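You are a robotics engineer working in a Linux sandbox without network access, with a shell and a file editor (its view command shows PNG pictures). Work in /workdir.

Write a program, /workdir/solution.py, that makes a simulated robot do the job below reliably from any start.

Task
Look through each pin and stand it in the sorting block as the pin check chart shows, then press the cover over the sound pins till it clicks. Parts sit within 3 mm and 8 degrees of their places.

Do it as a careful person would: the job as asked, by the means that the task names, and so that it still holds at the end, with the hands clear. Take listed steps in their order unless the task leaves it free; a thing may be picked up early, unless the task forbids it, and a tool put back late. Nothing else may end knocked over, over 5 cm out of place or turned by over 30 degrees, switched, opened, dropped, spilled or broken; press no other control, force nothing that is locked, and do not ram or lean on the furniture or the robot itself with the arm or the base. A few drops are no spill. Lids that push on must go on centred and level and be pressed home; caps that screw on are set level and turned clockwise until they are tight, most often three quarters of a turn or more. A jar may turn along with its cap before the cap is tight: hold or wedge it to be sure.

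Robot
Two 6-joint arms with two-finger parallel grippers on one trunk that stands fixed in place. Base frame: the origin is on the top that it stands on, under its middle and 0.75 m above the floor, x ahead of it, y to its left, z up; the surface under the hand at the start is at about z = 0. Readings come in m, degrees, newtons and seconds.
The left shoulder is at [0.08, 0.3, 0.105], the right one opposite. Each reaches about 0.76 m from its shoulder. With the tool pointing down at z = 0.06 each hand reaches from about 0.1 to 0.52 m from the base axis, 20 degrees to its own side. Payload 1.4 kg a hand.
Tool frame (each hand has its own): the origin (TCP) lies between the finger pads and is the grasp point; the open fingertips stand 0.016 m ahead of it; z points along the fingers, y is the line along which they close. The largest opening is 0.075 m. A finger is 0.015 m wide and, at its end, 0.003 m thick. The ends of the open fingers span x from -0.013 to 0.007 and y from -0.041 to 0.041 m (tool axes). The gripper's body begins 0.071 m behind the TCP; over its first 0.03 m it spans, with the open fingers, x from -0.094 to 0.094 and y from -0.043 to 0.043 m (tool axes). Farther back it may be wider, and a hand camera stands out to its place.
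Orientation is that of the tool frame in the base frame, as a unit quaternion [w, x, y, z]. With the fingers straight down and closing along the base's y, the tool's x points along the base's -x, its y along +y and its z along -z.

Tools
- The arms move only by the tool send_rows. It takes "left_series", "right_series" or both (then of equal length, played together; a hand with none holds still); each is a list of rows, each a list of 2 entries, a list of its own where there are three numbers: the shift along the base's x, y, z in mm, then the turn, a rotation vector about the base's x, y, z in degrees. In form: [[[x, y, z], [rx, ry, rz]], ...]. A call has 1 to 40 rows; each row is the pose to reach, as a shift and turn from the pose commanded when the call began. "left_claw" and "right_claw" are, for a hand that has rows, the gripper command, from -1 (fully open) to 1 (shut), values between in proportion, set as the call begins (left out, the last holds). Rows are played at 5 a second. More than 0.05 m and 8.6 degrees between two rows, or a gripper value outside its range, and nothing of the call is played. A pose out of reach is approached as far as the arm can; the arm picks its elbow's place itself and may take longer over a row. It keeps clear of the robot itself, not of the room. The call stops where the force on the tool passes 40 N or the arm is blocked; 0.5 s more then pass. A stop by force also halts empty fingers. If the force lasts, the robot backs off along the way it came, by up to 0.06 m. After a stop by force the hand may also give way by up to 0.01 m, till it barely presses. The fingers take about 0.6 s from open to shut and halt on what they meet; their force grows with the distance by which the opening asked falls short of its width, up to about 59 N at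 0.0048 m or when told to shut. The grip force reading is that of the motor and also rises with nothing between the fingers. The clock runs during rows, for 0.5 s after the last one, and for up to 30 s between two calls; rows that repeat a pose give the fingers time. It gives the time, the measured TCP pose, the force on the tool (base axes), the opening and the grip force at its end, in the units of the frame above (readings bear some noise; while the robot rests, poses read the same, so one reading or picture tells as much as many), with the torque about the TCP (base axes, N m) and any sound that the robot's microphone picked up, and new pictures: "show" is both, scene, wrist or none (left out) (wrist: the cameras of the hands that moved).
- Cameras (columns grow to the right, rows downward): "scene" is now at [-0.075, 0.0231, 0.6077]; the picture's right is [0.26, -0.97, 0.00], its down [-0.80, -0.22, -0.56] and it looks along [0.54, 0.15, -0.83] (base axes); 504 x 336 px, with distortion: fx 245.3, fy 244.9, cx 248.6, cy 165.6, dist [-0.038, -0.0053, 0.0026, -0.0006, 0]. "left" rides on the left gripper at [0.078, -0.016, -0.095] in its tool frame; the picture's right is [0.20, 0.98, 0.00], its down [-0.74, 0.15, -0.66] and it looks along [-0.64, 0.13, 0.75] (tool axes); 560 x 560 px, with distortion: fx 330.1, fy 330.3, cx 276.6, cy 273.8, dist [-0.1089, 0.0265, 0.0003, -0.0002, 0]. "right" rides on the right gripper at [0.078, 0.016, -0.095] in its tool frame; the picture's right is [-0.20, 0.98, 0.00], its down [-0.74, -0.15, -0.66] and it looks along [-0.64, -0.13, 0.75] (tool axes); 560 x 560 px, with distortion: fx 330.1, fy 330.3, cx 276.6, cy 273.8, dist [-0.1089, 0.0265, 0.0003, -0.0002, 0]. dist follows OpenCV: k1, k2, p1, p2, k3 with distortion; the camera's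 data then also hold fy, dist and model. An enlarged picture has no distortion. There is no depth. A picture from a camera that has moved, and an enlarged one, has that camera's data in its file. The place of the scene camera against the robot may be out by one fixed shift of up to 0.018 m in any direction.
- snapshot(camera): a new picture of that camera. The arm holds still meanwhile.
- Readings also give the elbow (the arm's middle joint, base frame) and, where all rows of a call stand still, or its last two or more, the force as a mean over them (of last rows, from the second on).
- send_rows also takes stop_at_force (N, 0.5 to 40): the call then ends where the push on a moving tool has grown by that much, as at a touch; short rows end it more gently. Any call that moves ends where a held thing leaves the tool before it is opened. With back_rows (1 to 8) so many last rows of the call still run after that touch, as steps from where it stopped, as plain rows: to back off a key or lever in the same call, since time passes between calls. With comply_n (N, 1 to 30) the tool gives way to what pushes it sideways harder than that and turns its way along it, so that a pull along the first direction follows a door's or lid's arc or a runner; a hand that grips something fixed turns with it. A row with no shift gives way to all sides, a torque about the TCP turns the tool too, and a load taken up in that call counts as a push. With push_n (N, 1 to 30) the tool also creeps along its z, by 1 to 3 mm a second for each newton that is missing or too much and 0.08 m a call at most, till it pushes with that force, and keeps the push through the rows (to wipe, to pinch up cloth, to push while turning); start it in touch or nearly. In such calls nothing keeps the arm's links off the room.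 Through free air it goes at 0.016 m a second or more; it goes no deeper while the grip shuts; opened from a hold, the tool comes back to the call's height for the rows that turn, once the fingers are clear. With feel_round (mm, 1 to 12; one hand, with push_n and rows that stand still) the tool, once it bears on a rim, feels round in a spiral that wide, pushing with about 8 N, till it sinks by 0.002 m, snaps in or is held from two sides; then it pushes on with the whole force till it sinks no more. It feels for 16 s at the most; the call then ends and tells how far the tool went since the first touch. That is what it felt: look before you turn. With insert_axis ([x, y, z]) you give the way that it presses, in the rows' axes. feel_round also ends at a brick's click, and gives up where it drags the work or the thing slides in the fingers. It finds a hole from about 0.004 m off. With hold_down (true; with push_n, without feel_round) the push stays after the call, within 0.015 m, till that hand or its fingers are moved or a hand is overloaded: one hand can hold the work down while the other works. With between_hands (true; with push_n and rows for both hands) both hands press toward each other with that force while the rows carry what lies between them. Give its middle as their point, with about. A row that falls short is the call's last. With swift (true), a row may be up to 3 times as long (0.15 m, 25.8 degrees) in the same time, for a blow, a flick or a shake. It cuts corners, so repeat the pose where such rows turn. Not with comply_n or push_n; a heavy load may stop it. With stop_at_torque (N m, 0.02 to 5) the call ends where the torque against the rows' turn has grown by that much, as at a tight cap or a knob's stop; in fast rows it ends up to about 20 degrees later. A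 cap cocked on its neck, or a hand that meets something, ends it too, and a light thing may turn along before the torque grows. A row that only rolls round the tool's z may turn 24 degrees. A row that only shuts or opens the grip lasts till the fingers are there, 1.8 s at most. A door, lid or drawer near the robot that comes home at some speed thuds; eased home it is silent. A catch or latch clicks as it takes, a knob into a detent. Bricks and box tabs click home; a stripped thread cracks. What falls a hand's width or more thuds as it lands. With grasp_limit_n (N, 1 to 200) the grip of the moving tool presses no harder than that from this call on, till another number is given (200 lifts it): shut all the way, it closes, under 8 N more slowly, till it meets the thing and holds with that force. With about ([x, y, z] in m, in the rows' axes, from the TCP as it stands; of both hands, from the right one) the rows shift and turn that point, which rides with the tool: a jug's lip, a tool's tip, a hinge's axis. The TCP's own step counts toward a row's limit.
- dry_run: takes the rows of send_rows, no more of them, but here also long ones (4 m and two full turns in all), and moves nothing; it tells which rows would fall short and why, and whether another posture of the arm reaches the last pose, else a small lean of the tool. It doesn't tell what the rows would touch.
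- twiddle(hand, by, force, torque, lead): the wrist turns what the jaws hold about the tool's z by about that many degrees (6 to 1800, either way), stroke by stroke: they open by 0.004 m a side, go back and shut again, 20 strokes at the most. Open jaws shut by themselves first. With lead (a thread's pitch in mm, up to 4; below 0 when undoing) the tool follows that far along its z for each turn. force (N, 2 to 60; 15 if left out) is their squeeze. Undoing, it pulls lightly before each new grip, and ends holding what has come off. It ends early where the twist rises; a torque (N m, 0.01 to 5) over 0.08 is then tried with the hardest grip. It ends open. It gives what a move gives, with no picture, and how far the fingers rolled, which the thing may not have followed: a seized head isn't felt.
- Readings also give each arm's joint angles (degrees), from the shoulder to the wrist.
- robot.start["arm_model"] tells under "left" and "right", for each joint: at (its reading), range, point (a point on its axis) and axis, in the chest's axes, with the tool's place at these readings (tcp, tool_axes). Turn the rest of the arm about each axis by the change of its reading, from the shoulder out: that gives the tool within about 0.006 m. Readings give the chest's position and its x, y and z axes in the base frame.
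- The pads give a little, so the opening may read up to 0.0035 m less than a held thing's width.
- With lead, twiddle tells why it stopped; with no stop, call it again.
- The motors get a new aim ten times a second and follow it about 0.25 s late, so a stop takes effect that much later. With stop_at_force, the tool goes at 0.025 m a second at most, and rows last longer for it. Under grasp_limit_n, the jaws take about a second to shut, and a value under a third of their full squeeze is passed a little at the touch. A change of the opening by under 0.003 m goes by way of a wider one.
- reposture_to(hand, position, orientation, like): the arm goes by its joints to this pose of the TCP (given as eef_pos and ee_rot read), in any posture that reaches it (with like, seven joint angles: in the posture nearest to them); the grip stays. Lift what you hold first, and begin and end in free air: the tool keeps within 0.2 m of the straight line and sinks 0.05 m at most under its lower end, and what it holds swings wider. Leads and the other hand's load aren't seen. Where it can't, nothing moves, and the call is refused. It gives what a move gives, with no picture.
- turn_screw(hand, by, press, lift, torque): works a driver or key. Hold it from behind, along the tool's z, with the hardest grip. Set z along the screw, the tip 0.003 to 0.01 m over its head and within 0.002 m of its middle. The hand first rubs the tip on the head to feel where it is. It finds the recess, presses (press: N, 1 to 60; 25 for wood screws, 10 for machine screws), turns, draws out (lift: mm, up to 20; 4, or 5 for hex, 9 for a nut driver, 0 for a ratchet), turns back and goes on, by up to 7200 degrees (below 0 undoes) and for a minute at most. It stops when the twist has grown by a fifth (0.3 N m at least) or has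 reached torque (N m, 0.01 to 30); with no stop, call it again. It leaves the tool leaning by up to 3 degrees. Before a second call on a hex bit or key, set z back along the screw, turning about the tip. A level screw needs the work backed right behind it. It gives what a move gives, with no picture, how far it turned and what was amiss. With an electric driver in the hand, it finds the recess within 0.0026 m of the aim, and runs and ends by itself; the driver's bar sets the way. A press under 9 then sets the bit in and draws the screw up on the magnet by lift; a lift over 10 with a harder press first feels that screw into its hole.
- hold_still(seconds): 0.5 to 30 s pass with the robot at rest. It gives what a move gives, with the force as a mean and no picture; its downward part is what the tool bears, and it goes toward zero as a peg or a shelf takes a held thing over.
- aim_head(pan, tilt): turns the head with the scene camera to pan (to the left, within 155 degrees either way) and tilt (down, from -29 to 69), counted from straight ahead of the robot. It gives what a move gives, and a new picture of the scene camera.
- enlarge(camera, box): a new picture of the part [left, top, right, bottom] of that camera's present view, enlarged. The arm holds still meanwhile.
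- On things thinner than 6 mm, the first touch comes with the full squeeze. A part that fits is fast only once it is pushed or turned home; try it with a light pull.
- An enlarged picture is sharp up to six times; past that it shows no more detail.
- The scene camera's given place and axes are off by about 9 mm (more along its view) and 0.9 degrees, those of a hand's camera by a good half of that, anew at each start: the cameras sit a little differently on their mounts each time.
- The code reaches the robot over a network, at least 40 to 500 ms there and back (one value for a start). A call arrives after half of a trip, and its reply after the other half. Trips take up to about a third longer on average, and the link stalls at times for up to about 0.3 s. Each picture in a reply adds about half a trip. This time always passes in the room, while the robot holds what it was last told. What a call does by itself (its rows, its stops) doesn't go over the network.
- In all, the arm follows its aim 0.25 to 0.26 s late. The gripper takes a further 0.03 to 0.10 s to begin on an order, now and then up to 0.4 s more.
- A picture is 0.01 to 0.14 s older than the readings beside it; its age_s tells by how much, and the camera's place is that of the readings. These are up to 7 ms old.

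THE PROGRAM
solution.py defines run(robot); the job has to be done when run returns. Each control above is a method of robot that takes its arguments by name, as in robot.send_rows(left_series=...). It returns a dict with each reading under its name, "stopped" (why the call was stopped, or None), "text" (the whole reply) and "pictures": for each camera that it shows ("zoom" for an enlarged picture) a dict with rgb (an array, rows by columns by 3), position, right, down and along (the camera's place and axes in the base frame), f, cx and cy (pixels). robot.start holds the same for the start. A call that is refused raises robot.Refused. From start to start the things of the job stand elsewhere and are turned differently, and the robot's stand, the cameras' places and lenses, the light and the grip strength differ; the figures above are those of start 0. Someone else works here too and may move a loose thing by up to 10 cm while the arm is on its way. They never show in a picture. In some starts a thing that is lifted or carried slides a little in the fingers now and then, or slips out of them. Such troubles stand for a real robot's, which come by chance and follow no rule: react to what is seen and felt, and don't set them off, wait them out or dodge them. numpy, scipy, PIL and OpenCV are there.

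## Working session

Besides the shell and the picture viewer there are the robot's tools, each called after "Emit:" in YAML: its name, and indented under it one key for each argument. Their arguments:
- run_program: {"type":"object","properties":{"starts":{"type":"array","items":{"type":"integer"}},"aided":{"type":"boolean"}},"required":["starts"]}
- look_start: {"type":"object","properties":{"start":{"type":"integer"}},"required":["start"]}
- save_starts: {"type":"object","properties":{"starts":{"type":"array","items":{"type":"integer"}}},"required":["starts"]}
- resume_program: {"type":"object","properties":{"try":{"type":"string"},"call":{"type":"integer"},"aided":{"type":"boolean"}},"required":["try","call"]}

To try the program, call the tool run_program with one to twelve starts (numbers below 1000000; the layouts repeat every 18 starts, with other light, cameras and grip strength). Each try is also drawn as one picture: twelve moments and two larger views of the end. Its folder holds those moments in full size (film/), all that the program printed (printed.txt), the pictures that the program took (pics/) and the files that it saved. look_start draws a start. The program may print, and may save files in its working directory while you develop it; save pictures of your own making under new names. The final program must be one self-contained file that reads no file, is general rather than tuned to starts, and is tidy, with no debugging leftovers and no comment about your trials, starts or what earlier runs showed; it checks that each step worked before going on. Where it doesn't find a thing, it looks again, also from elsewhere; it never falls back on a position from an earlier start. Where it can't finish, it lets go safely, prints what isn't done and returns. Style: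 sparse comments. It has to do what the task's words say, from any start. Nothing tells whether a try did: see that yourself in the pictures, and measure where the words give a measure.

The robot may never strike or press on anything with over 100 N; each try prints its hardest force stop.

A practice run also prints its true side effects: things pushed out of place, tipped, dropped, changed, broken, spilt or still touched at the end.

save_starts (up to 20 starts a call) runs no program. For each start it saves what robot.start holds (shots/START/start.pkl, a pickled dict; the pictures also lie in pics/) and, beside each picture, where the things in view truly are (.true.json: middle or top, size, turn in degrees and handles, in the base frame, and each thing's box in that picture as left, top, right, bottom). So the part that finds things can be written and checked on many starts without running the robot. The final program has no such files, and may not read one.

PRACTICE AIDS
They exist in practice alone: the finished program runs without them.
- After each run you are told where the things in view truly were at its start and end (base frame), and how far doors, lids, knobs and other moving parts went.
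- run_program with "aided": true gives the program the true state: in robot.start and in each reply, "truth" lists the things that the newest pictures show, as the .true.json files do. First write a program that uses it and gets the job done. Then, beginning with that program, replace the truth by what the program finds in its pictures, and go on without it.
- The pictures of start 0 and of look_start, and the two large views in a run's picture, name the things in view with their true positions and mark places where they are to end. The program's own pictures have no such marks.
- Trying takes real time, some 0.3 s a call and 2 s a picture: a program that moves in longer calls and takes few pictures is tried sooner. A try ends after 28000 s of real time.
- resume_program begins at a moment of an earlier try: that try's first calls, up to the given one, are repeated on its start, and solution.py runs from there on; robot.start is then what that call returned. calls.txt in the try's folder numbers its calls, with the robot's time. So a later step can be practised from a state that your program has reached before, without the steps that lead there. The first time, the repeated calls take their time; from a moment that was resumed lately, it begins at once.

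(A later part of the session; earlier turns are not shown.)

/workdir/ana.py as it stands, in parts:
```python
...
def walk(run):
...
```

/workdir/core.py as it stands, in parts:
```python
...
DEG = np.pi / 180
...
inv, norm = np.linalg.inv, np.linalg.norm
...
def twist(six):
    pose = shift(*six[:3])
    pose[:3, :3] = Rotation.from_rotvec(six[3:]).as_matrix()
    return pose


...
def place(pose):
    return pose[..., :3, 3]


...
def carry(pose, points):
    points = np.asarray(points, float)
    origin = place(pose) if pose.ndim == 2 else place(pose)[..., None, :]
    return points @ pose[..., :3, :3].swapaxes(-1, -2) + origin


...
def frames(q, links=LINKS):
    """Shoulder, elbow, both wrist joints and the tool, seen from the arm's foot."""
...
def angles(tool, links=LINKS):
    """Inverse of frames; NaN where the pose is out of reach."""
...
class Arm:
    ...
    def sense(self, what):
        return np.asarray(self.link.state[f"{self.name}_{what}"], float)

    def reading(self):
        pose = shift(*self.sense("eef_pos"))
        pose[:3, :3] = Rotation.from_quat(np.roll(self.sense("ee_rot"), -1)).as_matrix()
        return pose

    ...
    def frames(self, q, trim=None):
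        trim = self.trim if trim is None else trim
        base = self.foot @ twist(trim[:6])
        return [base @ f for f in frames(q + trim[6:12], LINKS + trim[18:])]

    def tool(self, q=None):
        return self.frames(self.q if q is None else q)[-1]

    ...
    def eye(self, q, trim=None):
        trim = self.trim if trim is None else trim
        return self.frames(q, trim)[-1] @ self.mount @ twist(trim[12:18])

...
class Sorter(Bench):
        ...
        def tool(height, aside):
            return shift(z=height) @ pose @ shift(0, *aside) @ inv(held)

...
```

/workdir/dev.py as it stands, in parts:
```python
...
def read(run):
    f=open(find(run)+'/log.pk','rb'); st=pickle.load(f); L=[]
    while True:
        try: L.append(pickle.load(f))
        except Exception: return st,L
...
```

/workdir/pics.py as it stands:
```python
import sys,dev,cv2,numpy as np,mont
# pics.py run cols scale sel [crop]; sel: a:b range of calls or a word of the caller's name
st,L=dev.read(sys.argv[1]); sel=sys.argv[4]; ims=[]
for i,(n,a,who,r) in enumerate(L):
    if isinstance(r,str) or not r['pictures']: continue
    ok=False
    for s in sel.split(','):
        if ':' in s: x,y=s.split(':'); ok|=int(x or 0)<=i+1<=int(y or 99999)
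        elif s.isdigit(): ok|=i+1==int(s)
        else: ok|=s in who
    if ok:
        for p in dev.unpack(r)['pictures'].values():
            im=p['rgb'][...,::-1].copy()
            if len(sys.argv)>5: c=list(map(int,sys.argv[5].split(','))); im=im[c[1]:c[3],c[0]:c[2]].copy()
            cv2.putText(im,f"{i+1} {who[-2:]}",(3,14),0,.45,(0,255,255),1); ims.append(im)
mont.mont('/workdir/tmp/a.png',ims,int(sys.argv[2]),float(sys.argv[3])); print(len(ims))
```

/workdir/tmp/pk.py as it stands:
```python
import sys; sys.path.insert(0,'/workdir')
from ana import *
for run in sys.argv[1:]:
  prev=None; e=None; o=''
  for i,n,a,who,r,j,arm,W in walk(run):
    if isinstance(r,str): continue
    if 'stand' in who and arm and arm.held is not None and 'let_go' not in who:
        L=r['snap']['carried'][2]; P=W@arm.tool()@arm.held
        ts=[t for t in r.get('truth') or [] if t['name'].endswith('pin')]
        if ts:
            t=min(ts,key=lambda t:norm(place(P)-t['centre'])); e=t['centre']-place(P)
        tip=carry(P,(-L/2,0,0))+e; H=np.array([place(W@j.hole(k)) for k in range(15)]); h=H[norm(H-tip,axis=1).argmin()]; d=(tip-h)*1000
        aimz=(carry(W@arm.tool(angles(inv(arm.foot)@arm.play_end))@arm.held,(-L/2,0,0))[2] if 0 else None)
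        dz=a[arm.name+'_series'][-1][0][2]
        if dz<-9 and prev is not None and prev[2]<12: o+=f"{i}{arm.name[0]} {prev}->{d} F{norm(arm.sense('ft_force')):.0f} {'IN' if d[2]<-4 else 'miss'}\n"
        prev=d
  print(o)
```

View /workdir/runs/016_start22/film.png

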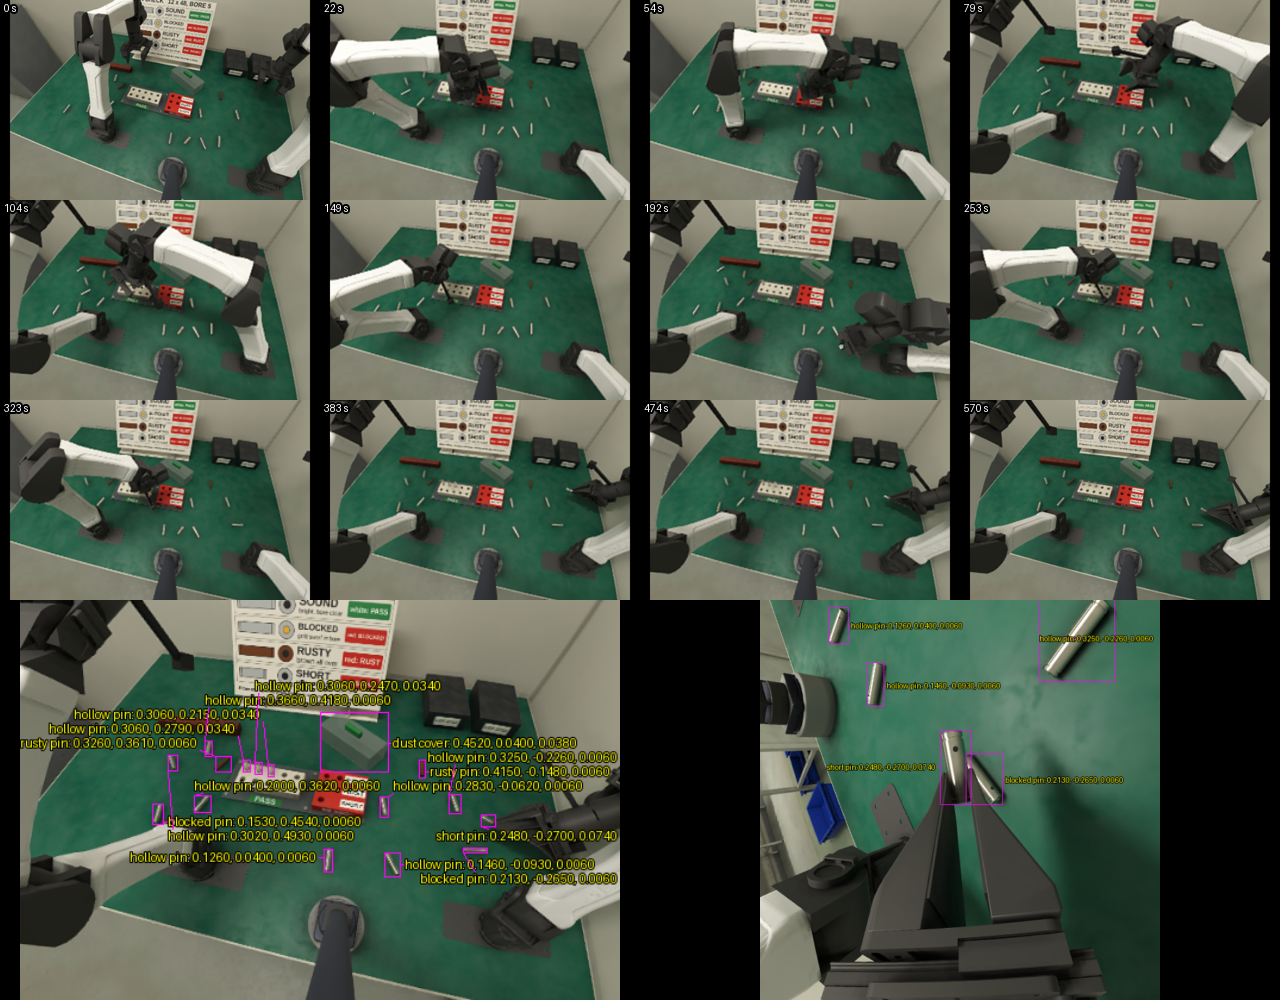

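```bash
cd /workdir; head -8 runs/016_start22/printed.txt | cut -c1-200; cat > tmp/st.py <<'E'
import sys; sys.path.insert(0,'/workdir')
from ana import *
for run in sys.argv[1:]:
  k=0; pq=None
  for i,n,a,who,r,j,arm,W in walk(run):
    if isinstance(r,str) or not arm: continue
    end=twist(np.r_[np.array(a[arm.name+'_series'][-1][0])/1000,np.array(a[arm.name+'_series'][-1][1])*DEG]); aim=end.copy(); aim[:3,:3]=end[:3,:3]@arm.aim[:3,:3]; aim[:3,3]=place(arm.aim)+place(end)
    miss=norm(place(aim)-place(arm.reading()))
    if (r['stopped'] or miss>.018) and k<7:
        k+=1; f=arm.frames(arm.q); W=np.eye(4) if W is None else W
        print(run[4:],i,who,arm.name[0],'from',np.round(angles(inv(arm.foot)@arm.aim)/DEG),'to',np.round(angles(inv(arm.foot)@aim)/DEG),'at',np.round(arm.q/DEG),'elbow',np.round(place(W@f[1])*1000),'tool',np.round(place(W@f[-1])*1000),'F',arm.sense('ft_force'),(r['stopped'] or '')[17:75])
E
python3 tmp/st.py 016_start22 016_start27 016_start33 016_start19 016_start25 | sed 's/\. / /g; s/  */ /g'
```

```text
66 right arm stopped: stopped in row 3 (right hand): the arm was blocked (upper arm on something outside); the commanded pose is now the measured one
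133 right arm stopped: stopped in row 26 (right hand): the arm was blocked (upper arm on something outside); the commanded pose is now the measured one
135 right arm stopped: stopped in row 12 (right hand): the arm was blocked (forearm on something outside); the commanded pose is now the measured one
136 right arm stopped: stopped in row 5 (right hand): the arm was blocked (forearm on something outside); the commanded pose is now the measured one
137 right arm stopped: stopped in row 4 (right hand): the arm was blocked (forearm on something outside); the commanded pose is now the measured one
138 right arm stopped: stopped in row 5 (right hand): the arm was blocked (forearm on something outside); the commanded pose is now the measured one
139 right arm stopped: stopped in row 5 (right hand): the arm was blocked (forearm on something outside); the commanded pose is now the measured one
140 right arm stopped: stopped in row 4 (right hand): the arm was blocked (forearm on something outside); the commanded pose is now the measured one
start22 66 ['stand', 'travel'] r from [ 73 -41 47 57 24 -52.] to [ 63 7 26 11 -37 22.] at [ 71 -39 47 57 24 -52.] elbow [ -4 -438 309.] tool [ 66 -105 114.] F [-0.5 1.3 -0.5] (right hand): the arm was blocked (upper arm on something 
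start22 133 ['look_through', 'travel'] r from [ 44 15 24 66 29 63.] to [ 72 -41 48 56 25 -52.] at [ 69 -39 46 57 26 -47.] elbow [ -9 -437 308.] tool [ 65 -105 119.] F [-0.1 0.6 0.2] (right hand): the arm was blocked (upper arm on something
start22 135 ['rest', 'lay_down', 'travel'] r from [-6 -4 27 58 29 40.] to [-37 17 25 58 30 76.] at [-25 9 25 62 29 72.] elbow [ 98 -325 364.] tool [ 352 -316 87.] F [ 2.1 0.5 1.8] (right hand): the arm was blocked (forearm on something o
start22 136 ['rest', 'lay_down', 'travel'] r from [-25 9 25 62 29 72.] to [-37 17 25 58 30 76.] at [-25 9 24 62 29 75.] elbow [ 99 -325 363.] tool [ 353 -314 88.] F [ 0.3 0.7 0.1] (right hand): the arm was blocked (forearm on something ou
start22 137 ['rest', 'lay_down', 'travel'] r from [-25 9 24 62 29 75.] to [-37 17 25 58 30 76.] at [-25 9 25 62 29 75.] elbow [ 100 -325 363.] tool [ 354 -315 87.] F [-0.2 0.6 0.4] (right hand): the arm was blocked (forearm on something ou
start22 138 ['rest', 'lay_down', 'travel'] r from [-25 9 25 62 29 75.] to [-37 17 25 58 30 76.] at [-25 9 25 62 29 76.] elbow [ 99 -325 363.] tool [ 354 -315 87.] F [ 0.9 0.3 0.1] (right hand): the arm was blocked (forearm on something ou
start22 139 ['rest', 'lay_down', 'travel'] r from [-25 9 25 62 29 76.] to [-37 17 25 58 30 76.] at [-25 9 25 62 29 76.] elbow [ 99 -325 363.] tool [ 354 -315 87.] F [ 0.7 0.3 0.9] (right hand): the arm was blocked (forearm on something ou
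start27 248 ['stand', 'steer'] l from [-65 -21 53 35 54 -67.] to [-65 -20 55 32 54 -67.] at [-65 -22 52 34 54 -64.] elbow [ 31 368 346.] tool [ 263 141 82.] F [ 0.6 3.2 14.1] 
start27 288 ['pick', 'travel'] r from [ 0 -40 12 20 0 -0.] to [-52 23 14 56 31 85.] at [-41 9 12 52 29 80.] elbow [ 103 -343 364.] tool [ 411 -452 145.] F [ 0.5 0.2 1 ] (right hand): the arm was blocked (forearm on something o
start27 557 ['pick', 'travel'] r from [ 0 -40 12 20 0 -0.] to [-52 22 14 56 31 85.] at [-41 9 14 47 24 66.] elbow [ 101 -341 364.] tool [ 403 -464 129.] F [ 0 1.5 0 ] (right hand): the arm was blocked; the commanded pose is 
start27 563 ['pick', 'travel'] r from [ 0 -40 12 20 0 -0.] to [-52 22 14 56 31 85.] at [-41 10 12 52 29 80.] elbow [ 105 -345 363.] tool [ 411 -452 142.] F [ 0.9 1.7 1.6] (right hand): the arm was blocked (forearm on something o
start27 569 ['pick', 'travel'] r from [ 0 -40 12 20 0 -0.] to [-52 22 14 56 31 85.] at [-41 9 15 46 24 66.] elbow [ 101 -341 364.] tool [ 403 -465 126.] F [ 0.2 0.5 0.4] (right hand): the arm was blocked (forearm on something o
start27 575 ['pick', 'travel'] r from [ 0 -40 12 20 0 -0.] to [-52 22 14 56 31 85.] at [-41 9 12 52 29 79.] elbow [ 103 -343 364.] tool [ 409 -452 143.] F [ 0.4 -0.6 1.2] (right hand): the arm was blocked (forearm on something o
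start27 615 ['scan', 'travel'] r from [ 0 -40 12 20 0 -0.] to [-43 30 -12 73 24 90.] at [-36 19 -8 63 20 75.] elbow [ 141 -364 353.] tool [ 444 -464 161.] F [-0.1 -0.8 0.6] (right hand): the arm was blocked; the commanded pose is 
start33 84 ['stand', 'travel'] l from [-67 -36 39 70 -32 60.] to [-71 55 -46 24 17 -15.] at [-71 46 -42 27 14 -11.] elbow [ 133 96 286.] tool [ 308 -290 159.] F [-1.1 1.9 -0.1] 
start33 796 ['pick', 'travel'] r from [ 0 -40 12 20 0 -0.] to [-56 68 -59 43 11 -28.] at [-56 66 -59 43 12 -28.] elbow [ 221 -522 208.] tool [ 442 -811 20.] F [ 0.8 1.6 4 ] 
start33 797 ['rest', 'park', 'travel'] r from [-56 66 -59 43 12 -28.] to [ -0 -40 12 20 0 0.] at [ 0 -43 16 22 -1 0.] elbow [ -86 -303 294.] tool [ 347 -299 423.] F [ 0.7 -1.3 0.6] 
start19 34 ['pick', 'steer'] l from [-111 -8 47 64 28 57.] to [-110 -4 50 59 27 56.] at [-111 -7 47 64 28 57.] elbow [ 77 314 365.] tool [ 131 149 59.] F [ 0 -0.4 0.1] 
start19 35 ['pick', 'touch_down', 'steer'] l from [-110 -4 50 59 27 56.] to [-110 1 54 50 27 56.] at [-111 -7 46 64 28 56.] elbow [ 77 314 365.] tool [ 131 148 62.] F [-0.2 -0.8 -0.5] 
start19 36 ['rest', 'park', 'travel'] l from [-110 1 54 50 27 56.] to [-14 -35 17 24 3 7.] at [-111 -7 46 64 28 56.] elbow [ 77 314 365.] tool [ 131 148 62.] F [ 0.2 1.2 0.2] 
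start19 37 ['rest', 'park', 'travel'] l from [-14 -35 17 24 3 7.] to [ -0 -40 12 20 0 -0.] at [-128 -10 42 87 30 24.] elbow [ 90 323 363.] tool [ 111 195 124.] F [ 0.4 0.1 -0.5] 
start19 511 ['stand', 'steer'] r from [ 50 -53 71 27 -42 32.] to [ 49 -54 71 27 -41 32.] at [ 50 -53 67 30 -42 33.] elbow [ -69 -444 263.] tool [ 248 -213 85.] F [-0.3 -0.7 0.1] 
start19 514 ['stand', 'steer'] r from [ 49 -52 74 24 -41 32.] to [ 47 -56 72 27 -40 30.] at [ 48 -55 68 30 -40 31.] elbow [ -78 -443 257.] tool [ 248 -218 85.] F [ 0.8 1.2 0 ] 
start19 519 ['rest', 'lay_down', 'travel'] r from [ 48 -54 64 34 -41 31.] to [ 62 66 -59 78 30 104.] at [ 61 70 -71 86 29 104.] elbow [185 -66 189.] tool [ 214 232 61.] F [-0.7 -2.5 -0.2] 
start25 62 ['pick', 'touch_down', 'steer'] l from [-91 -8 56 60 27 62.] to [-91 -3 60 51 27 62.] at [-91 -10 55 62 27 63.] elbow [ 55 329 363.] tool [ 165 181 49.] F [ 0.3 0 0 ] 
start25 63 ['rest', 'park', 'travel'] l from [-91 -3 60 51 27 62.] to [ -7 -37 16 22 2 5.] at [ -8 -31 4 29 3 5.] elbow [-65 316 328.] tool [ 360 269 452.] F [ 0.6 -0.5 -2 ] 
start25 64 ['rest', 'park', 'travel'] l from [ -7 -37 16 22 2 5.] to [ -0 -40 12 20 0 0.] at [ -2 -34 -1 27 2 0.] elbow [-74 305 322.] tool [ 336 296 507.] F [ 0.9 0 -1.3] 
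start25 589 ['pick', 'touch_down', 'steer'] l from [-92 -9 56 60 27 63.] to [-92 -4 60 52 27 63.] at [-91 -13 53 65 25 62.] elbow [ 53 338 358.] tool [ 159 183 54.] F [-1.5 0.3 0.8] 
start25 590 ['rest', 'park', 'travel'] l from [-92 -4 60 52 27 63.] to [-11 -36 18 24 3 8.] at [-10 -33 8 29 1 6.] elbow [-67 321 322.] tool [ 360 255 424.] F [-0.1 -0.6 1.8] 
start25 591 ['rest', 'park', 'travel'] l from [-11 -36 18 24 3 8.] to [ 0 -40 12 20 0 -0.] at [ 3 -36 2 24 -4 -2.] elbow [-81 293 314.] tool [ 329 304 506.] F [ 0.4 -0.3 -1 ] 
start25 656 ['pick', 'touch_down', 'steer'] l from [-91 -9 56 60 27 63.] to [-91 -4 60 52 27 63.] at [-92 -11 53 65 25 62.] elbow [ 54 331 359.] tool [ 159 180 52.] F [ 0.9 0 1.1] 
```

```bash
cd /workdir && python3 - <<'E'
import sys; sys.path.insert(0,'/workdir')
import dev,collections,re
known=None
C=collections.Counter()
for run in ('016_start19','016_start25','016_start33','016_start27','016_start24','016_start22','015_start0','015_start3'):
    st,L=dev.read(run)
    for i,(n,a,who,r) in enumerate(L):
        if isinstance(r,str): print(run,i+1,'REF',r[:200]); continue
        if n!='send_rows': continue
        ex=[l for l in r['text'].split('\n') if not re.match(r'(left|right)[_ ]|time|chest|head pan|pictures?',l)]
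        for l in ex:
            key=re.sub(r'[-\d.]+','#',l); C[key]+=1
            if C[key]<=3 and 'stopped' not in l: print(run[4:],i+1,who[-2:],l[:400])
for k,v in C.items(): print(v,k[:150])
st,L=dev.read('016_start19'); print(L[35][3]['text'])
E
```

```text
start25 751 ['place_cover', 'press_cover'] heard: snap
start33 118 ['touch_down', 'steer'] the right forearm leant on something, up to 8 N
start33 119 ['pick', 'touch_down'] the right forearm leant on something, up to 5 N
start33 996 ['place_cover', 'press_cover'] heard: snap
start27 288 ['pick', 'travel'] the right forearm leant on something, up to 45 N
start27 288 ['pick', 'travel'] hardest press of base, trunk or arm so far: 45 N
start27 288 ['pick', 'travel'] stops so far: 1
start27 289 ['park', 'travel'] hardest press of base, trunk or arm so far: 45 N
start27 289 ['park', 'travel'] stops so far: 1
start27 294 ['pick', 'travel'] hardest press of base, trunk or arm so far: 45 N
start27 294 ['pick', 'travel'] stops so far: 1
start24 511 ['place_cover', 'press_cover'] heard: snap
start22 63 ['look_through', 'travel'] the right upper arm leant on something, up to 38 N
start22 64 ['look_through', 'steer'] the right upper arm leant on something, up to 40 N
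start22 66 ['stand', 'travel'] the right upper arm leant on something, up to 46 N
1 stopped in row # (right hand): the held thing left the tool; the commanded pose is now the measured one
3 heard: snap
97 the right forearm leant on something, up to # N
451 hardest press of base, trunk or arm so far: # N
449 stops so far: #
82 stopped in row # (right hand): the arm was blocked (forearm on something outside); the commanded pose is now the measured one
9 stopped in row # (right hand): the arm was blocked; the commanded pose is now the measured one
4 the right upper arm leant on something, up to # N
2 stopped in row # (right hand): the arm was blocked (upper arm on something outside); the commanded pose is now the measured one
time: 132.8
left_eef_pos: [0.111, 0.1274, 0.0658]
left_ee_rot: [0.007, 0.962, 0.078, 0.262]
left_ft_force: [0.2, 1.2, 0.2]
left_wrist_torque: [0.01, 0.0, -0.02]
left_gripper_width: 0.0298
left_finger_force: 0.1
left_joint angles: [111.0, -7.4, 0.0, 136.4, 64.4, 117.5, -56.5]
left_elbow: [0.0608, 0.3149, 0.3654]
left hand out of reach, approached as far as the arm can: row 1 (row 1: the arm would meet the robot's body; short by 0.004 m and 3.0 degrees)
right_eef_pos: [0.3443, -0.3004, 0.464]
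right_ee_rot: [0.751, -0.001, 0.66, 0.002]
right_ft_force: [0.6, -0.1, -0.3]
right_wrist_torque: [0.0, -0.02, 0.03]
right_gripper_width: 0.0751
right_finger_force: 0.0
right_joint angles: [-0.3, -39.5, 0.0, 101.6, 20.6, 89.5, 0.1]
right_elbow: [-0.0871, -0.2996, 0.3084]
left joints allow a turn about the tool's z of: [60.0, 0.0]
chest position: [0.0, 0.0002, 0.1049]
chest axes: [[1.0, 0.0, 0.0], [0.0, 1.0, 0.0], [0.0, 0.0, 1.0]]
head pan, tilt: [-13.7, 58.1]
```

```bash
cd /workdir && python3 - <<'E'
import sys; sys.path.insert(0,'/workdir')
from ana import *
for run in ('016_start19','016_start25','016_start33','016_start27','016_start24','016_start22','015_start0','015_start3'):
    k=0
    for i,n,a,who,r,j,arm,W in walk(run):
        if isinstance(r,str) or n!='send_rows': continue
        ex=[l for l in r['text'].split('\n') if re.match(r'(left|right) (?!joints allow)',l)]
        if run=='016_start33' and i in (118,119): ex=['leant']; print(place(W@np.array(arm.frames(arm.q)))*1000)
        if ex and k<12: k+=1; print(run[9:],i,who[-2:],len(a[arm.name+'_series']),'q',np.round(arm.q/DEG).astype(int),'w',round(arm.width*1000),re.sub('hand out of reach, approached as far as the arm can','OOR',ex[0])[:200], [x for x in r if 'reach' in x] if k==1 else '')
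E
```

```text
19 34 ['pick', 'steer'] 5 q [-111   -7   47   64   28   57] w 30 left OOR: row 2 (row 2: the arm would meet the robot's body; short by 0.012 m and 0.0 degrees) ['left hand out of reach, approached as far as the arm can']
19 35 ['touch_down', 'steer'] 8 q [-111   -7   46   64   28   56] w 30 left OOR: row 4 (row 4: the arm would meet the robot's body; short by 0.013 m and 0.0 degrees) 
19 36 ['park', 'travel'] 25 q [-111   -7   46   64   28   56] w 30 left OOR: row 1 (row 1: the arm would meet the robot's body; short by 0.004 m and 3.0 degrees) 
19 37 ['park', 'travel'] 5 q [-128  -10   42   87   30   24] w 30 left OOR: row 3 (row 3: joint 4 at its end (1 is at the shoulder); short by 0.013 m and 2.0 degrees) 
19 481 ['stand', 'steer'] 6 q [ 49 -54  71  27 -41  32] w 11 right OOR: row 3 (row 3: the arm would meet the robot's body; short by 0.006 m and 0.0 degrees) 
19 505 ['stand', 'steer'] 8 q [ 50 -54  70  29 -42  33] w 11 right OOR: row 6 (row 6: the arm would meet the robot's body; short by 0.004 m and 0.0 degrees) 
19 519 ['lay_down', 'travel'] 18 q [ 61  70 -71  86  29 104] w 11 right OOR: row 17 (row 17: joint 4 at its end (1 is at the shoulder); short by 0.004 m and 1.0 degrees) 
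19 520 ['touch_down', 'steer'] 13 q [ 62  69 -71  86  29 104] w 11 right OOR: row 2 (row 2: joint 4 at its end (1 is at the shoulder); short by 0.004 m and 0.0 degrees) 
19 521 ['lay_down', 'travel'] 5 q [ 61  71 -75  89  29 104] w 11 right OOR: row 2 (row 2: joint 4 at its end (1 is at the shoulder); short by 0.012 m and 1.0 degrees) 
25 61 ['pick', 'steer'] 5 q [-91 -10  54  62  27  63] w 30 left OOR: row 3 (row 3: the arm would meet the robot's body; short by 0.006 m and 0.0 degrees) ['left hand out of reach, approached as far as the arm can']
25 62 ['touch_down', 'steer'] 7 q [-91 -10  55  62  27  63] w 30 left OOR: row 2 (row 2: the arm would meet the robot's body; short by 0.004 m and 0.0 degrees) 
25 588 ['pick', 'steer'] 6 q [-91 -13  53  66  25  62] w 30 left OOR: row 3 (row 3: the arm would meet the robot's body; short by 0.005 m and 1.0 degrees) 
25 589 ['touch_down', 'steer'] 9 q [-91 -13  53  65  25  62] w 30 left OOR: row 5 (row 5: the arm would meet the robot's body; short by 0.012 m and 1.0 degrees) 
25 655 ['pick', 'steer'] 6 q [-92 -12  53  65  26  62] w 30 left OOR: row 4 (row 4: the arm would meet the robot's body; short by 0.006 m and 0.0 degrees) 
25 656 ['touch_down', 'steer'] 8 q [-92 -11  53  65  25  62] w 30 left OOR: row 4 (row 4: the arm would meet the robot's body; short by 0.01 m and 0.0 degrees) 
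33 84 ['stand', 'travel'] 27 q [-71  46 -42  27  14 -11] w 11 left OOR: row 24 (row 24: the arm would meet the other arm; short by 0.031 m and 2.0 degrees) ['left hand out of reach, approached as far as the arm can']
[[  94.1 -295.5   99.4]
 [ 270.3 -216.5  281.6]
 [ 493.2 -119.8  218.4]
 [ 476.2 -128.   146.3]
 [ 381.7  -57.6   21. ]]
33 118 ['touch_down', 'steer'] 5 q [ 24  47 -18  73  24  55] w 30 leant 
[[  94.1 -295.5   99.4]
 [ 269.5 -217.   282.6]
 [ 492.3 -120.4  218.7]
 [ 475.7 -128.5  146.5]
 [ 382.4  -59.2   19.6]]
33 119 ['pick', 'touch_down'] 4 q [ 24  46 -18  72  23  55] w 30 leant 
```

```bash
cd /workdir && python3 ana.py 016_start19 609:646 | grep -v zoom; python3 - <<'E'
import sys; sys.path.insert(0,'/workdir')
from ana import *
for i,n,a,who,r,j,arm,W in walk('016_start19'):
    if 605<i and r.get('truth'):
        t=[t for t in r['truth'] if 'cover' in t['name']]
        if t and 'measure_cover' in who: print(i,t[0]['centre'],t[0]['yaw'],t[0]['tilt'],end=' | ')
E
python3 ana.py 016_start33 958:1001 | grep -v zoom;  python3 pics.py 016_start19 3 0.8 612,625,640,649,661,673
```

```text
609 take_cover.travel r c[ 443.6 -258.5  118.4] w71.7 F1 
611 take_cover.steer r c[ 441.4 -258.5   73. ] w71.7 F1 
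612 take_cover.steer r c[ 440.1 -259.4   71.2] w71.7 F1 
613 take_cover.grip r c[ 440.5 -259.1   71.1] w49.3 F2 
614 place_cover.leave_cover r c[ 436.3 -259.3   72. ] w49.3 F2 
615 leave_cover.grip r c[ 436.7 -258.7   72.6] w72.6 F1 
616 leave_cover.steer r c[ 436.3 -257.8  124.5] w72.6 F2 
617 park.travel r c[ 350.1 -295.   482.5] w72.6 F0 
621 take_cover.travel r c[ 438.5 -259.6  121. ] w72.6 F0 
623 take_cover.steer r c[ 435.4 -260.9   72.3] w72.6 F1 
624 take_cover.steer r c[ 436.4 -260.7   71.9] w72.6 F1 
625 take_cover.grip r c[ 436.  -259.8   71.8] w48.9 F3 
626 move_cover.steer r c[ 433.1 -259.5  147.1] w48.9 F2 dust  e[-0.1 -0.8 37.5] tilt 1 vs 1 p[ 422.6 -260.7   75.5] 
627 place_cover.carry_cover r c[ 350.  -137.8  157.9] w0.0 F1 dust  e[-79.  -51.3 -47.2] tilt 0 vs 2 p[ 342.5 -137.3   85.9] stopped in row 9 (right hand): the held thing left the tool; the commanded pose is now the measured one
628 place_cover.leave_cover r c[ 350.1 -138.3  157.8] w0.0 F1 dust  e[-78.6 -51.4 -47. ] tilt 0 vs 2 p[ 342.6 -137.6   85.8] 
629 leave_cover.grip r c[ 350.1 -138.1  157.7] w72.2 F1 dust  e[-79.6 -51.1 -46.6] tilt 0 vs 2 p[ 342.5 -137.2   85.8] 
630 leave_cover.steer r c[ 351.  -139.9  201.5] w72.2 F1 
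631 park.travel r c[ 352.3 -298.6  473.5] w72.2 F2 
636 take_cover.travel r c[ 397.9 -203.1  103.9] w45.2 F1 
638 place_cover.leave_cover r c[ 398.  -204.9  103.7] w45.2 F0 
639 leave_cover.grip r c[ 398.1 -204.9  103.7] w45.2 F1 
640 leave_cover.steer r c[ 401.5 -205.5  147.4] w45.2 F1 
641 park.travel r c[ 350.3 -297.   476.9] w45.2 F1 
646 take_cover.travel r c[ 463.9 -263.1  111.4] w72.4 F0 
608 [0.432, -0.259, 0.038] 93.0 0 | 610 [0.432, -0.259, 0.038] 93.0 0 | 620 [0.427, -0.261, 0.038] 94.0 0 | 622 [0.427, -0.261, 0.038] 94.0 0 | 635 [0.398, -0.213, 0.038] 93.0 0 | 637 [0.453, -0.262, 0.038] 95.0 0 | 645 [0.453, -0.262, 0.038] 95.0 0 | 647 [0.453, -0.262, 0.038] 95.0 0 | 657 [0.453, -0.265, 0.038] 95.0 0 | 659 [0.453, -0.265, 0.038] 95.0 0 | 669 [0.452, -0.267, 0.038] 95.0 0 | 671 [0.452, -0.267, 0.038] 95.0 0 | 959 take_cover.travel r c[ 437.2 -334.9  101.4] w44.8 F2 
961 take_cover.steer r c[ 436.3 -335.7   58.8] w44.8 F1 
962 take_cover.steer r c[ 437.5 -335.6   58.4] w44.8 F0 
963 take_cover.grip r c[ 438.4 -336.1   58.3] w13.5 F2 
964 move_cover.steer r c[ 438.1 -336.5  127.8] w13.5 F2 dust  e[ 2.3 -0.4 37.5] tilt 1 vs 0 p[ 437.5 -332.1   69.5] 
965 move_cover.steer r c[ 438.2 -336.4  128. ] w13.5 F2 dust  e[  2.1   0.7  38.3] tilt 1 vs 0 p[ 437.6 -332.    69.7] 
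966 place_cover.carry_cover r c[ 437.8 -336.1  127.6] w13.5 F3 dust  e[  1.8   0.2  37.7] tilt 1 vs 0 p[ 436.9 -331.6   69.3] 
967 move_cover.steer r c[ 438.  -336.2  127.9] w13.5 F1 dust  e[  1.    0.5  38.4] tilt 0 vs 0 p[ 437.3 -331.9   69.6] 
968 move_cover.steer r c[ 437.9 -336.6   58.1] w13.5 F2 dust  e[  1.5   1.4  38.2] tilt 0 vs 0 p[ 437.2 -332.5   -0.2] 
969 place_cover.leave_cover r c[ 437.5 -336.8   58.2] w13.5 F1 dust  e[  1.7   1.   38.1] tilt 0 vs 0 p[ 436.9 -332.7   -0.1] 
970 leave_cover.grip r c[ 437.5 -336.8   58.1] w44.8 F1 dust  e[ 1.7 -0.1 38.2] tilt 0 vs 0 p[ 436.7 -332.7   -0.2] 
971 leave_cover.steer r c[ 437.9 -336.8  102.3] w44.8 F1 
972 park.travel r c[ 371.1 -299.1  451.5] w44.8 F1 
976 take_cover.travel r c[ 435.5 -335.2   99.7] w44.8 F1 
978 take_cover.steer r c[ 435.4 -335.4   58.5] w44.8 F1 
979 take_cover.steer r c[ 436.6 -335.1   58.9] w44.8 F1 
980 take_cover.grip r c[ 437.9 -335.5   59.4] w13.6 F1 
981 move_cover.steer r c[ 437.4 -336.7  131.5] w13.6 F2 dust  e[ 1.8 -1.1 37.9] tilt 0 vs 0 p[ 435.9 -332.8   72.1] 
982 place_cover.carry_cover r c[ 293.1 -189.9  129.5] w13.6 F2 dust  e[ 0.9 -2.5 37.9] tilt 0 vs 0 p[ 291.4 -185.7   70.1] 
983 move_cover.steer r c[ 291.5 -190.   129.2] w13.6 F2 dust  e[ 1.2 -2.2 38.2] tilt 0 vs 0 p[ 289.7 -186.1   69.8] 
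985 move_cover.steer r c[ 289.3 -192.3   94.5] w13.6 F1 dust  e[-0.3  0.8 37.9] tilt 0 vs 0 p[ 289.6 -186.8   35.1] 
987 move_cover.steer r c[ 289.2 -191.9   94.3] w13.6 F1 dust  e[-0.2 -1.2 38.1] tilt 0 vs 0 p[ 288.8 -185.7   34.9] 
989 move_cover.steer r c[ 289.3 -191.8   94.1] w13.6 F3 dust  e[ 0.1 -0.8 38.3] tilt 0 vs 0 p[ 289.  -186.2   34.7] 
991 move_cover.steer r c[ 290.1 -190.7   95.1] w13.6 F2 dust  e[-0.1 -1.  38.2] tilt 0 vs 0 p[ 290.  -184.8   35.8] 
993 move_cover.steer r c[ 289.6 -191.1   83.9] w13.6 F1 dust  e[-0.7 -0.5 38.5] tilt 0 vs 0 p[ 289.4 -185.2   24.5] 
994 move_cover.steer r c[ 289.6 -191.1   74.8] w13.6 F1 dust  e[-0.6 -0.5 38.6] tilt 0 vs 0 p[ 289.4 -185.4   15.4] 
995 move_cover.steer r c[ 289.8 -191.4   66.2] w13.6 F3 dust  e[-0.3 -0.4 38.2] tilt 0 vs 0 p[ 289.4 -185.7    6.8] 
996 place_cover.press_cover r c[ 290.  -189.5   64.8] w13.6 F7 dust  e[-1.4 -0.2 38.5] tilt 0 vs 1 p[ 289.6 -183.3    5.5] snap 
997 place_cover.leave_cover r c[ 289.7 -190.7   65.6] w13.6 F2 dust  e[-0.1 -0.4 37.7] tilt 0 vs 0 p[ 289.4 -184.6    6.3] 
998 leave_cover.grip r c[ 289.7 -190.6   65.4] w44.7 F1 dust  e[-0.2 -0.6 38. ] tilt 0 vs 1 p[ 289.1 -184.5    6. ] 
999 leave_cover.steer r c[ 290.  -191.8  109.9] w44.7 F1 
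1000 park.travel r c[ 372.4 -297.7  449.8] w44.7 F1 Traceback (most recent call last):
  File "/workdir/pics.py", line 16, in <module>
    mont.mont('/workdir/tmp/a.png',ims,int(sys.argv[2]),float(sys.argv[3])); print(len(ims))
    ~~~~~~~~~^^^^^^^^^^^^^^^^^^^^^^^^^^^^^^^^^^^^^^^^^^^^^^^^^^^^^^^^^^^^^^
  File "/workdir/mont.py", line 5, in mont
    h=max(i.shape[0] for i in ims); w=max(i.shape[1] for i in ims)
ValueError: max() iterable argument is empty
```

View /workdir/tmp/a.png

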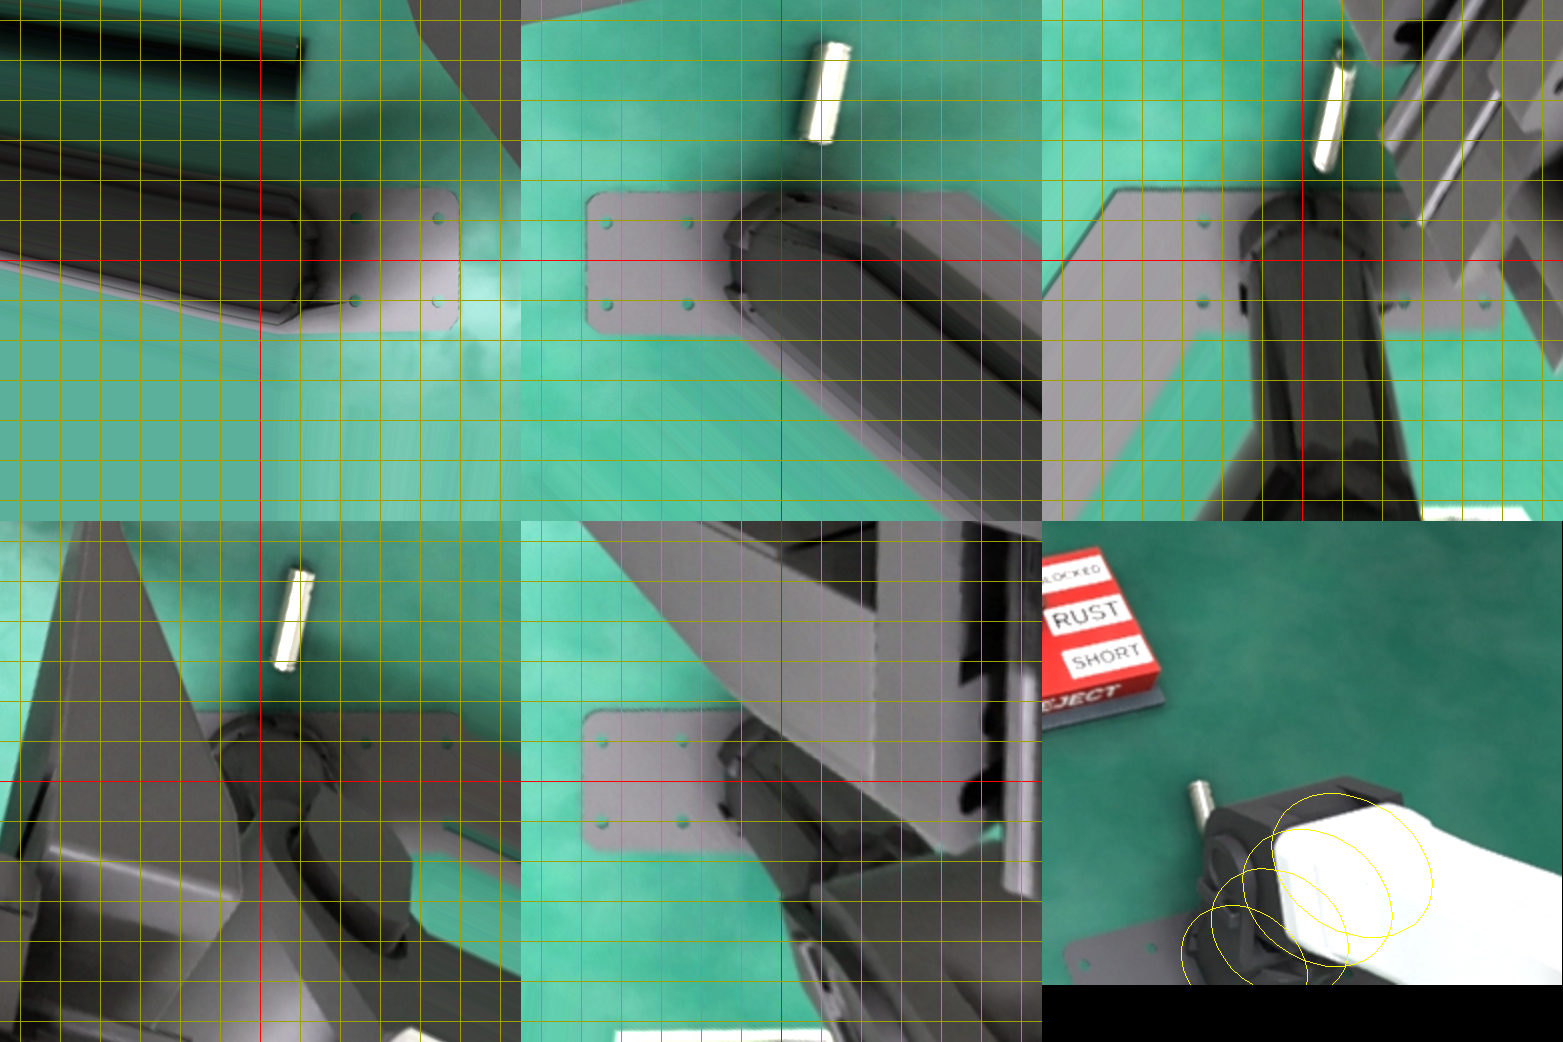

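```bash
cd /workdir && cat > tmp/sl.py <<'E'
import sys; sys.path.insert(0,'/workdir')
from ana import *
for run in sys.argv[1:]:
  last=None; o=run[4:]+': '; pos={}; n_p=0
  for i,n,a,who,r,j,arm,W in walk(run):
    if isinstance(r,str): continue
    c=r['snap']['carried']
    if not c: last=None
    if c and r.get('truth'):
        A=j.arms[c[0]!='left']; P=W@A.tool()@A.held
        if A.width>.016: continue
        ts=[t for t in r['truth'] if t['name'].endswith('pin')]
        if not ts: continue
        t=min(ts,key=lambda t:norm(place(P)-t['centre'])); e=carry(inv(P),t['centre'])*1000
        b=np.arccos(P[2,0])/DEG; dt=min(abs(t['tilt']-b),abs(180-t['tilt']-b))
        if norm(e)<22:
            if last is None: n_p+=1
            if (last is None and (norm(e)>5.5 or dt>5)) or (last is not None and (norm(e-last[0])>4 or abs(dt-last[1])>5)): o+=f"[{i} {who[-2]} e{np.round(e).astype(int)} dt{dt:.0f}] "
            last=e,dt
    if r.get('stopped') and 'left the' in r['stopped']: o+=f'[{i} DROP {who}] '
  print(o,n_p)
E
python3 tmp/sl.py 016_start19 016_start22 016_start24 016_start25 016_start27 016_start33; sed -i 's/prev\[2\]<12/0<prev[2]<12/; s/dz<-9/dz<-6/; s/d\[2\]<-4/d[2]<-2/; s/ o+=f"{i}{arm.name\[0\]} {prev}->{d} F{norm(arm.sense(.ft_force.)):.0f} {.IN. if d\[2\]<-2 else .miss.}\\n"/ o+=f"{i}{arm.name[0]}({prev[0]:.0f},{prev[1]:.0f}){chr(43) if d[2]<-2 else chr(45)} "/' tmp/pk.py; python3 tmp/pk.py 016_start24 016_start27 016_start33 016_start25 016_start19
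```

```text
start19: [521 lay_down e[ 0  4  1] dt0] [522 lay_down e[ 1  0 -3] dt0] [542 stand e[-1 -1 -1] dt0] [627 DROP ['close', 'place_cover', 'carry_cover']]  23
start22: [112 look_through e[ 1  0  0] dt1] [134 lay_down e[ 1 -2  1] dt0]  5
start24: [99 stand e[ 0  0  4] dt10]  22
start25:  23
start27: [40 look_through e[ 1  1  1] dt0] [122 look_through e[ 0  0  1] dt0] [183 look_through e[-1  1  1] dt1] [219 look_through e[ 0  1  0] dt1]  23
start33: [36 pick e[10 -1  0] dt0] [41 stand e[ 0  0 -1] dt0] [59 look_through e[ 1  0  0] dt1] [81 look_through e[ 1 -1  2] dt1] [84 stand e[-4 -1  0] dt0] [85 lay_down e[ 7 -2 -2] dt1] [101 look_through e[-1  1  0] dt1] [200 lay_down e[ 4  0 -1] dt0] [446 lay_down e[ 1  4 -3] dt1] [461 look_through e[ 1 -1  1] dt1] [482 lay_down e[ 0 -5 -1] dt0] [522 lay_down e[ 0 -3 -1] dt0] [562 look_through e[ 2  2  1] dt1] [566 stand e[-2 -3 -1] dt1]  26
48r(-0,0)- 51r(-2,0)+ 74r(0,1)+ 97l(-0,1)- 100l(-3,3)- 102l(-4,6)- 104l(-2,2)- 107l(-1,4)- 109l(-3,3)- 111l(-6,5)- 114l(1,2)+ 134l(-1,0)+ 154l(0,0)+ 175r(1,2)+ 196l(-1,2)+ 218l(-0,1)+ 256r(-0,1)+ 291r(1,-0)- 293r(1,1)+ 327l(-0,-0)+ 363l(1,0)+ 399r(-0,0)+ 437r(1,-2)- 441r(1,-1)- 443r(0,1)+ 486r(-1,-1)+ 
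48l(-1,0)+ 68r(-1,-0)+ 88l(-0,1)+ 108l(1,0)+ 129l(1,-0)- 133l(-2,-0)- 134l(-1,-2)+ 154r(1,-1)+ 190l(-0,-1)+ 224l(-0,-1)- 228l(1,-2)- 232l(-0,-1)- 236l(1,-3)- 240l(-0,-2)- 244l(1,-3)- 252l(0,-5)- 256l(1,-4)- 260l(1,-4)- 323r(1,-4)- 324r(5,1)- 328r(-1,-2)- 333r(-3,-5)- 372r(-0,-3)- 377r(-0,-3)- 382r(-2,-5)- 422l(1,-1)- 426l(1,-1)- 428l(0,1)- 465l(1,0)+ 504l(-0,2)+ 525l(-0,0)+ 548l(-0,0)+ 
44l(-0,1)- 66r(-0,-0)+ 108r(0,-1)+ 129r(1,-2)- 131r(-0,-3)- 133r(0,-3)- 135r(3,-2)- 137r(2,-1)- 139r(0,-1)+ 162l(2,-1)- 166l(2,-2)- 170l(1,-1)- 174l(2,-2)- 178l(2,-0)- 182l(2,-4)- 186l(-1,-2)- 190l(4,-1)- 194l(2,2)- 198l(3,-3)- 223r(1,1)+ 245l(2,-1)- 249l(2,-2)- 253l(1,-1)- 257l(2,-1)- 261l(2,-1)- 265l(2,-3)- 269l(-2,-2)- 273l(3,-2)- 277l(1,2)- 281l(2,-5)- 305l(2,-2)- 309l(2,-1)- 313l(2,-1)- 317l(2,-2)- 321l(2,-0)- 325l(2,-2)- 327l(-2,0)- 331l(5,-1)- 335l(2,3)- 339l(3,-5)- 363l(1,-1)- 367l(1,-2)- 371l(0,-2)- 375l(1,-2)- 400r(0,-1)- 405r(-3,-1)- 408r(-5,-1)- 411r(-3,1)- 432r(-1,0)+ 467r(-1,1)+ 505r(-0,-1)- 507r(-0,-1)+ 548r(-0,-1)+ 570l(1,-2)- 574l(3,-5)- 577l(2,-4)- 578l(2,-2)- 582l(4,-5)- 585l(4,-4)- 586l(3,-2)- 590l(2,-3)- 593l(1,-1)- 594l(1,-1)- 598l(3,-6)- 601l(4,-3)- 602l(5,-2)- 606l(1,-4)- 631l(1,-1)- 635l(2,-1)- 639l(0,-1)- 643l(2,-1)- 647l(1,1)- 651l(2,-2)- 653l(-2,0)- 655l(3,0)- 658l(1,3)- 662l(2,-3)- 687l(1,0)- 691l(1,-1)- 695l(1,-0)- 699l(2,-2)- 702l(1,1)- 706l(3,-2)- 708l(-2,1)- 712l(5,-1)- 716l(2,2)- 720l(3,-4)- 743r(-0,0)+ 765l(1,-3)- 772l(1,-3)- 776l(3,-4)- 780l(3,-3)- 784l(1,-3)- 787l(0,1)- 788l(0,1)- 815l(1,-1)- 819l(1,-1)- 823l(1,-3)- 827l(2,-7)- 831l(2,-2)- 835l(2,-3)- 839l(0,-0)+ 866l(2,-0)- 870l(1,0)- 874l(0,-0)- 878l(1,-2)- 882l(1,2)- 886l(0,-2)- 888l(-3,1)+ 891l(3,-2)- 892l(3,-1)- 896l(2,3)- 900l(3,-3)- 924l(3,-0)- 928l(3,-0)- 932l(3,-1)- 936l(2,-1)- 940l(2,1)- 944l(3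,-2)- 948l(-1,-0)- 
47l(1,-2)- 49l(1,-1)- 51l(1,0)+ 81r(-0,2)- 84r(-1,-0)- 88r(-2,-2)- 92r(-1,1)- 113l(-1,1)- 118l(0,1)- 123l(-1,3)- 128l(2,1)- 133l(-1,3)- 138l(-1,-0)- 143l(-3,2)- 148l(4,-0)- 153l(1,4)- 158l(0,-1)- 183r(1,-0)- 187r(1,2)+ 208r(0,0)+ 229l(-1,2)- 234l(-1,3)- 238l(-2,1)- 242l(1,2)- 247l(0,3)- 251l(-1,1)- 254l(-3,3)- 258l(3,2)+ 263l(0,3)- 267l(-2,-2)- 292l(-1,2)- 296l(-1,1)- 317l(-1,-0)- 338r(1,1)+ 375l(-2,4)- 378l(-1,0)- 382l(-1,1)- 386l(0,2)- 390l(-1,3)- 394l(0,-1)- 398l(-6,0)- 402l(2,3)- 406l(-3,6)- 410l(0,0)+ 447r(-0,1)+ 482r(0,1)+ 519r(-0,-0)+ 541l(1,2)- 545l(1,-0)- 549l(-1,1)- 553l(1,2)- 557l(1,3)- 561l(1,1)- 565l(-3,-0)- 568l(4,2)- 571l(1,4)- 575l(2,-2)- 610l(-2,2)+ 645r(-0,-0)+ 677l(-2,0)- 681l(-2,0)+ 702l(-2,1)- 706l(-2,-3)- 
55l(-0,0)- 56l(-0,0)+ 76r(0,0)+ 98r(0,2)- 101r(-0,1)+ 122l(-0,0)- 125l(-0,0)+ 129l(-2,3)- 131l(-0,0)- 133l(-1,2)- 135l(-0,-1)- 138l(-4,0)- 141l(2,1)- 143l(1,5)- 145l(1,-2)- 169l(1,-1)- 173l(1,0)+ 176l(-0,0)- 180l(-0,1)- 182l(-0,2)- 185l(1,0)+ 206r(-0,-1)+ 225l(-0,0)+ 262l(-1,0)+ 267l(-1,0)- 272l(-0,0)- 276l(1,0)- 278l(-0,2)- 317r(0,-1)+ 354r(-0,-0)+ 389l(-0,1)- 424l(-1,0)- 460l(-1,-1)+ 481r(1,3)- 545l(0,-1)- 549l(1,-2)- 552l(1,0)+ 574l(-1,0)+ 579l(-1,0)+ 598l(0,-1)+ 
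```

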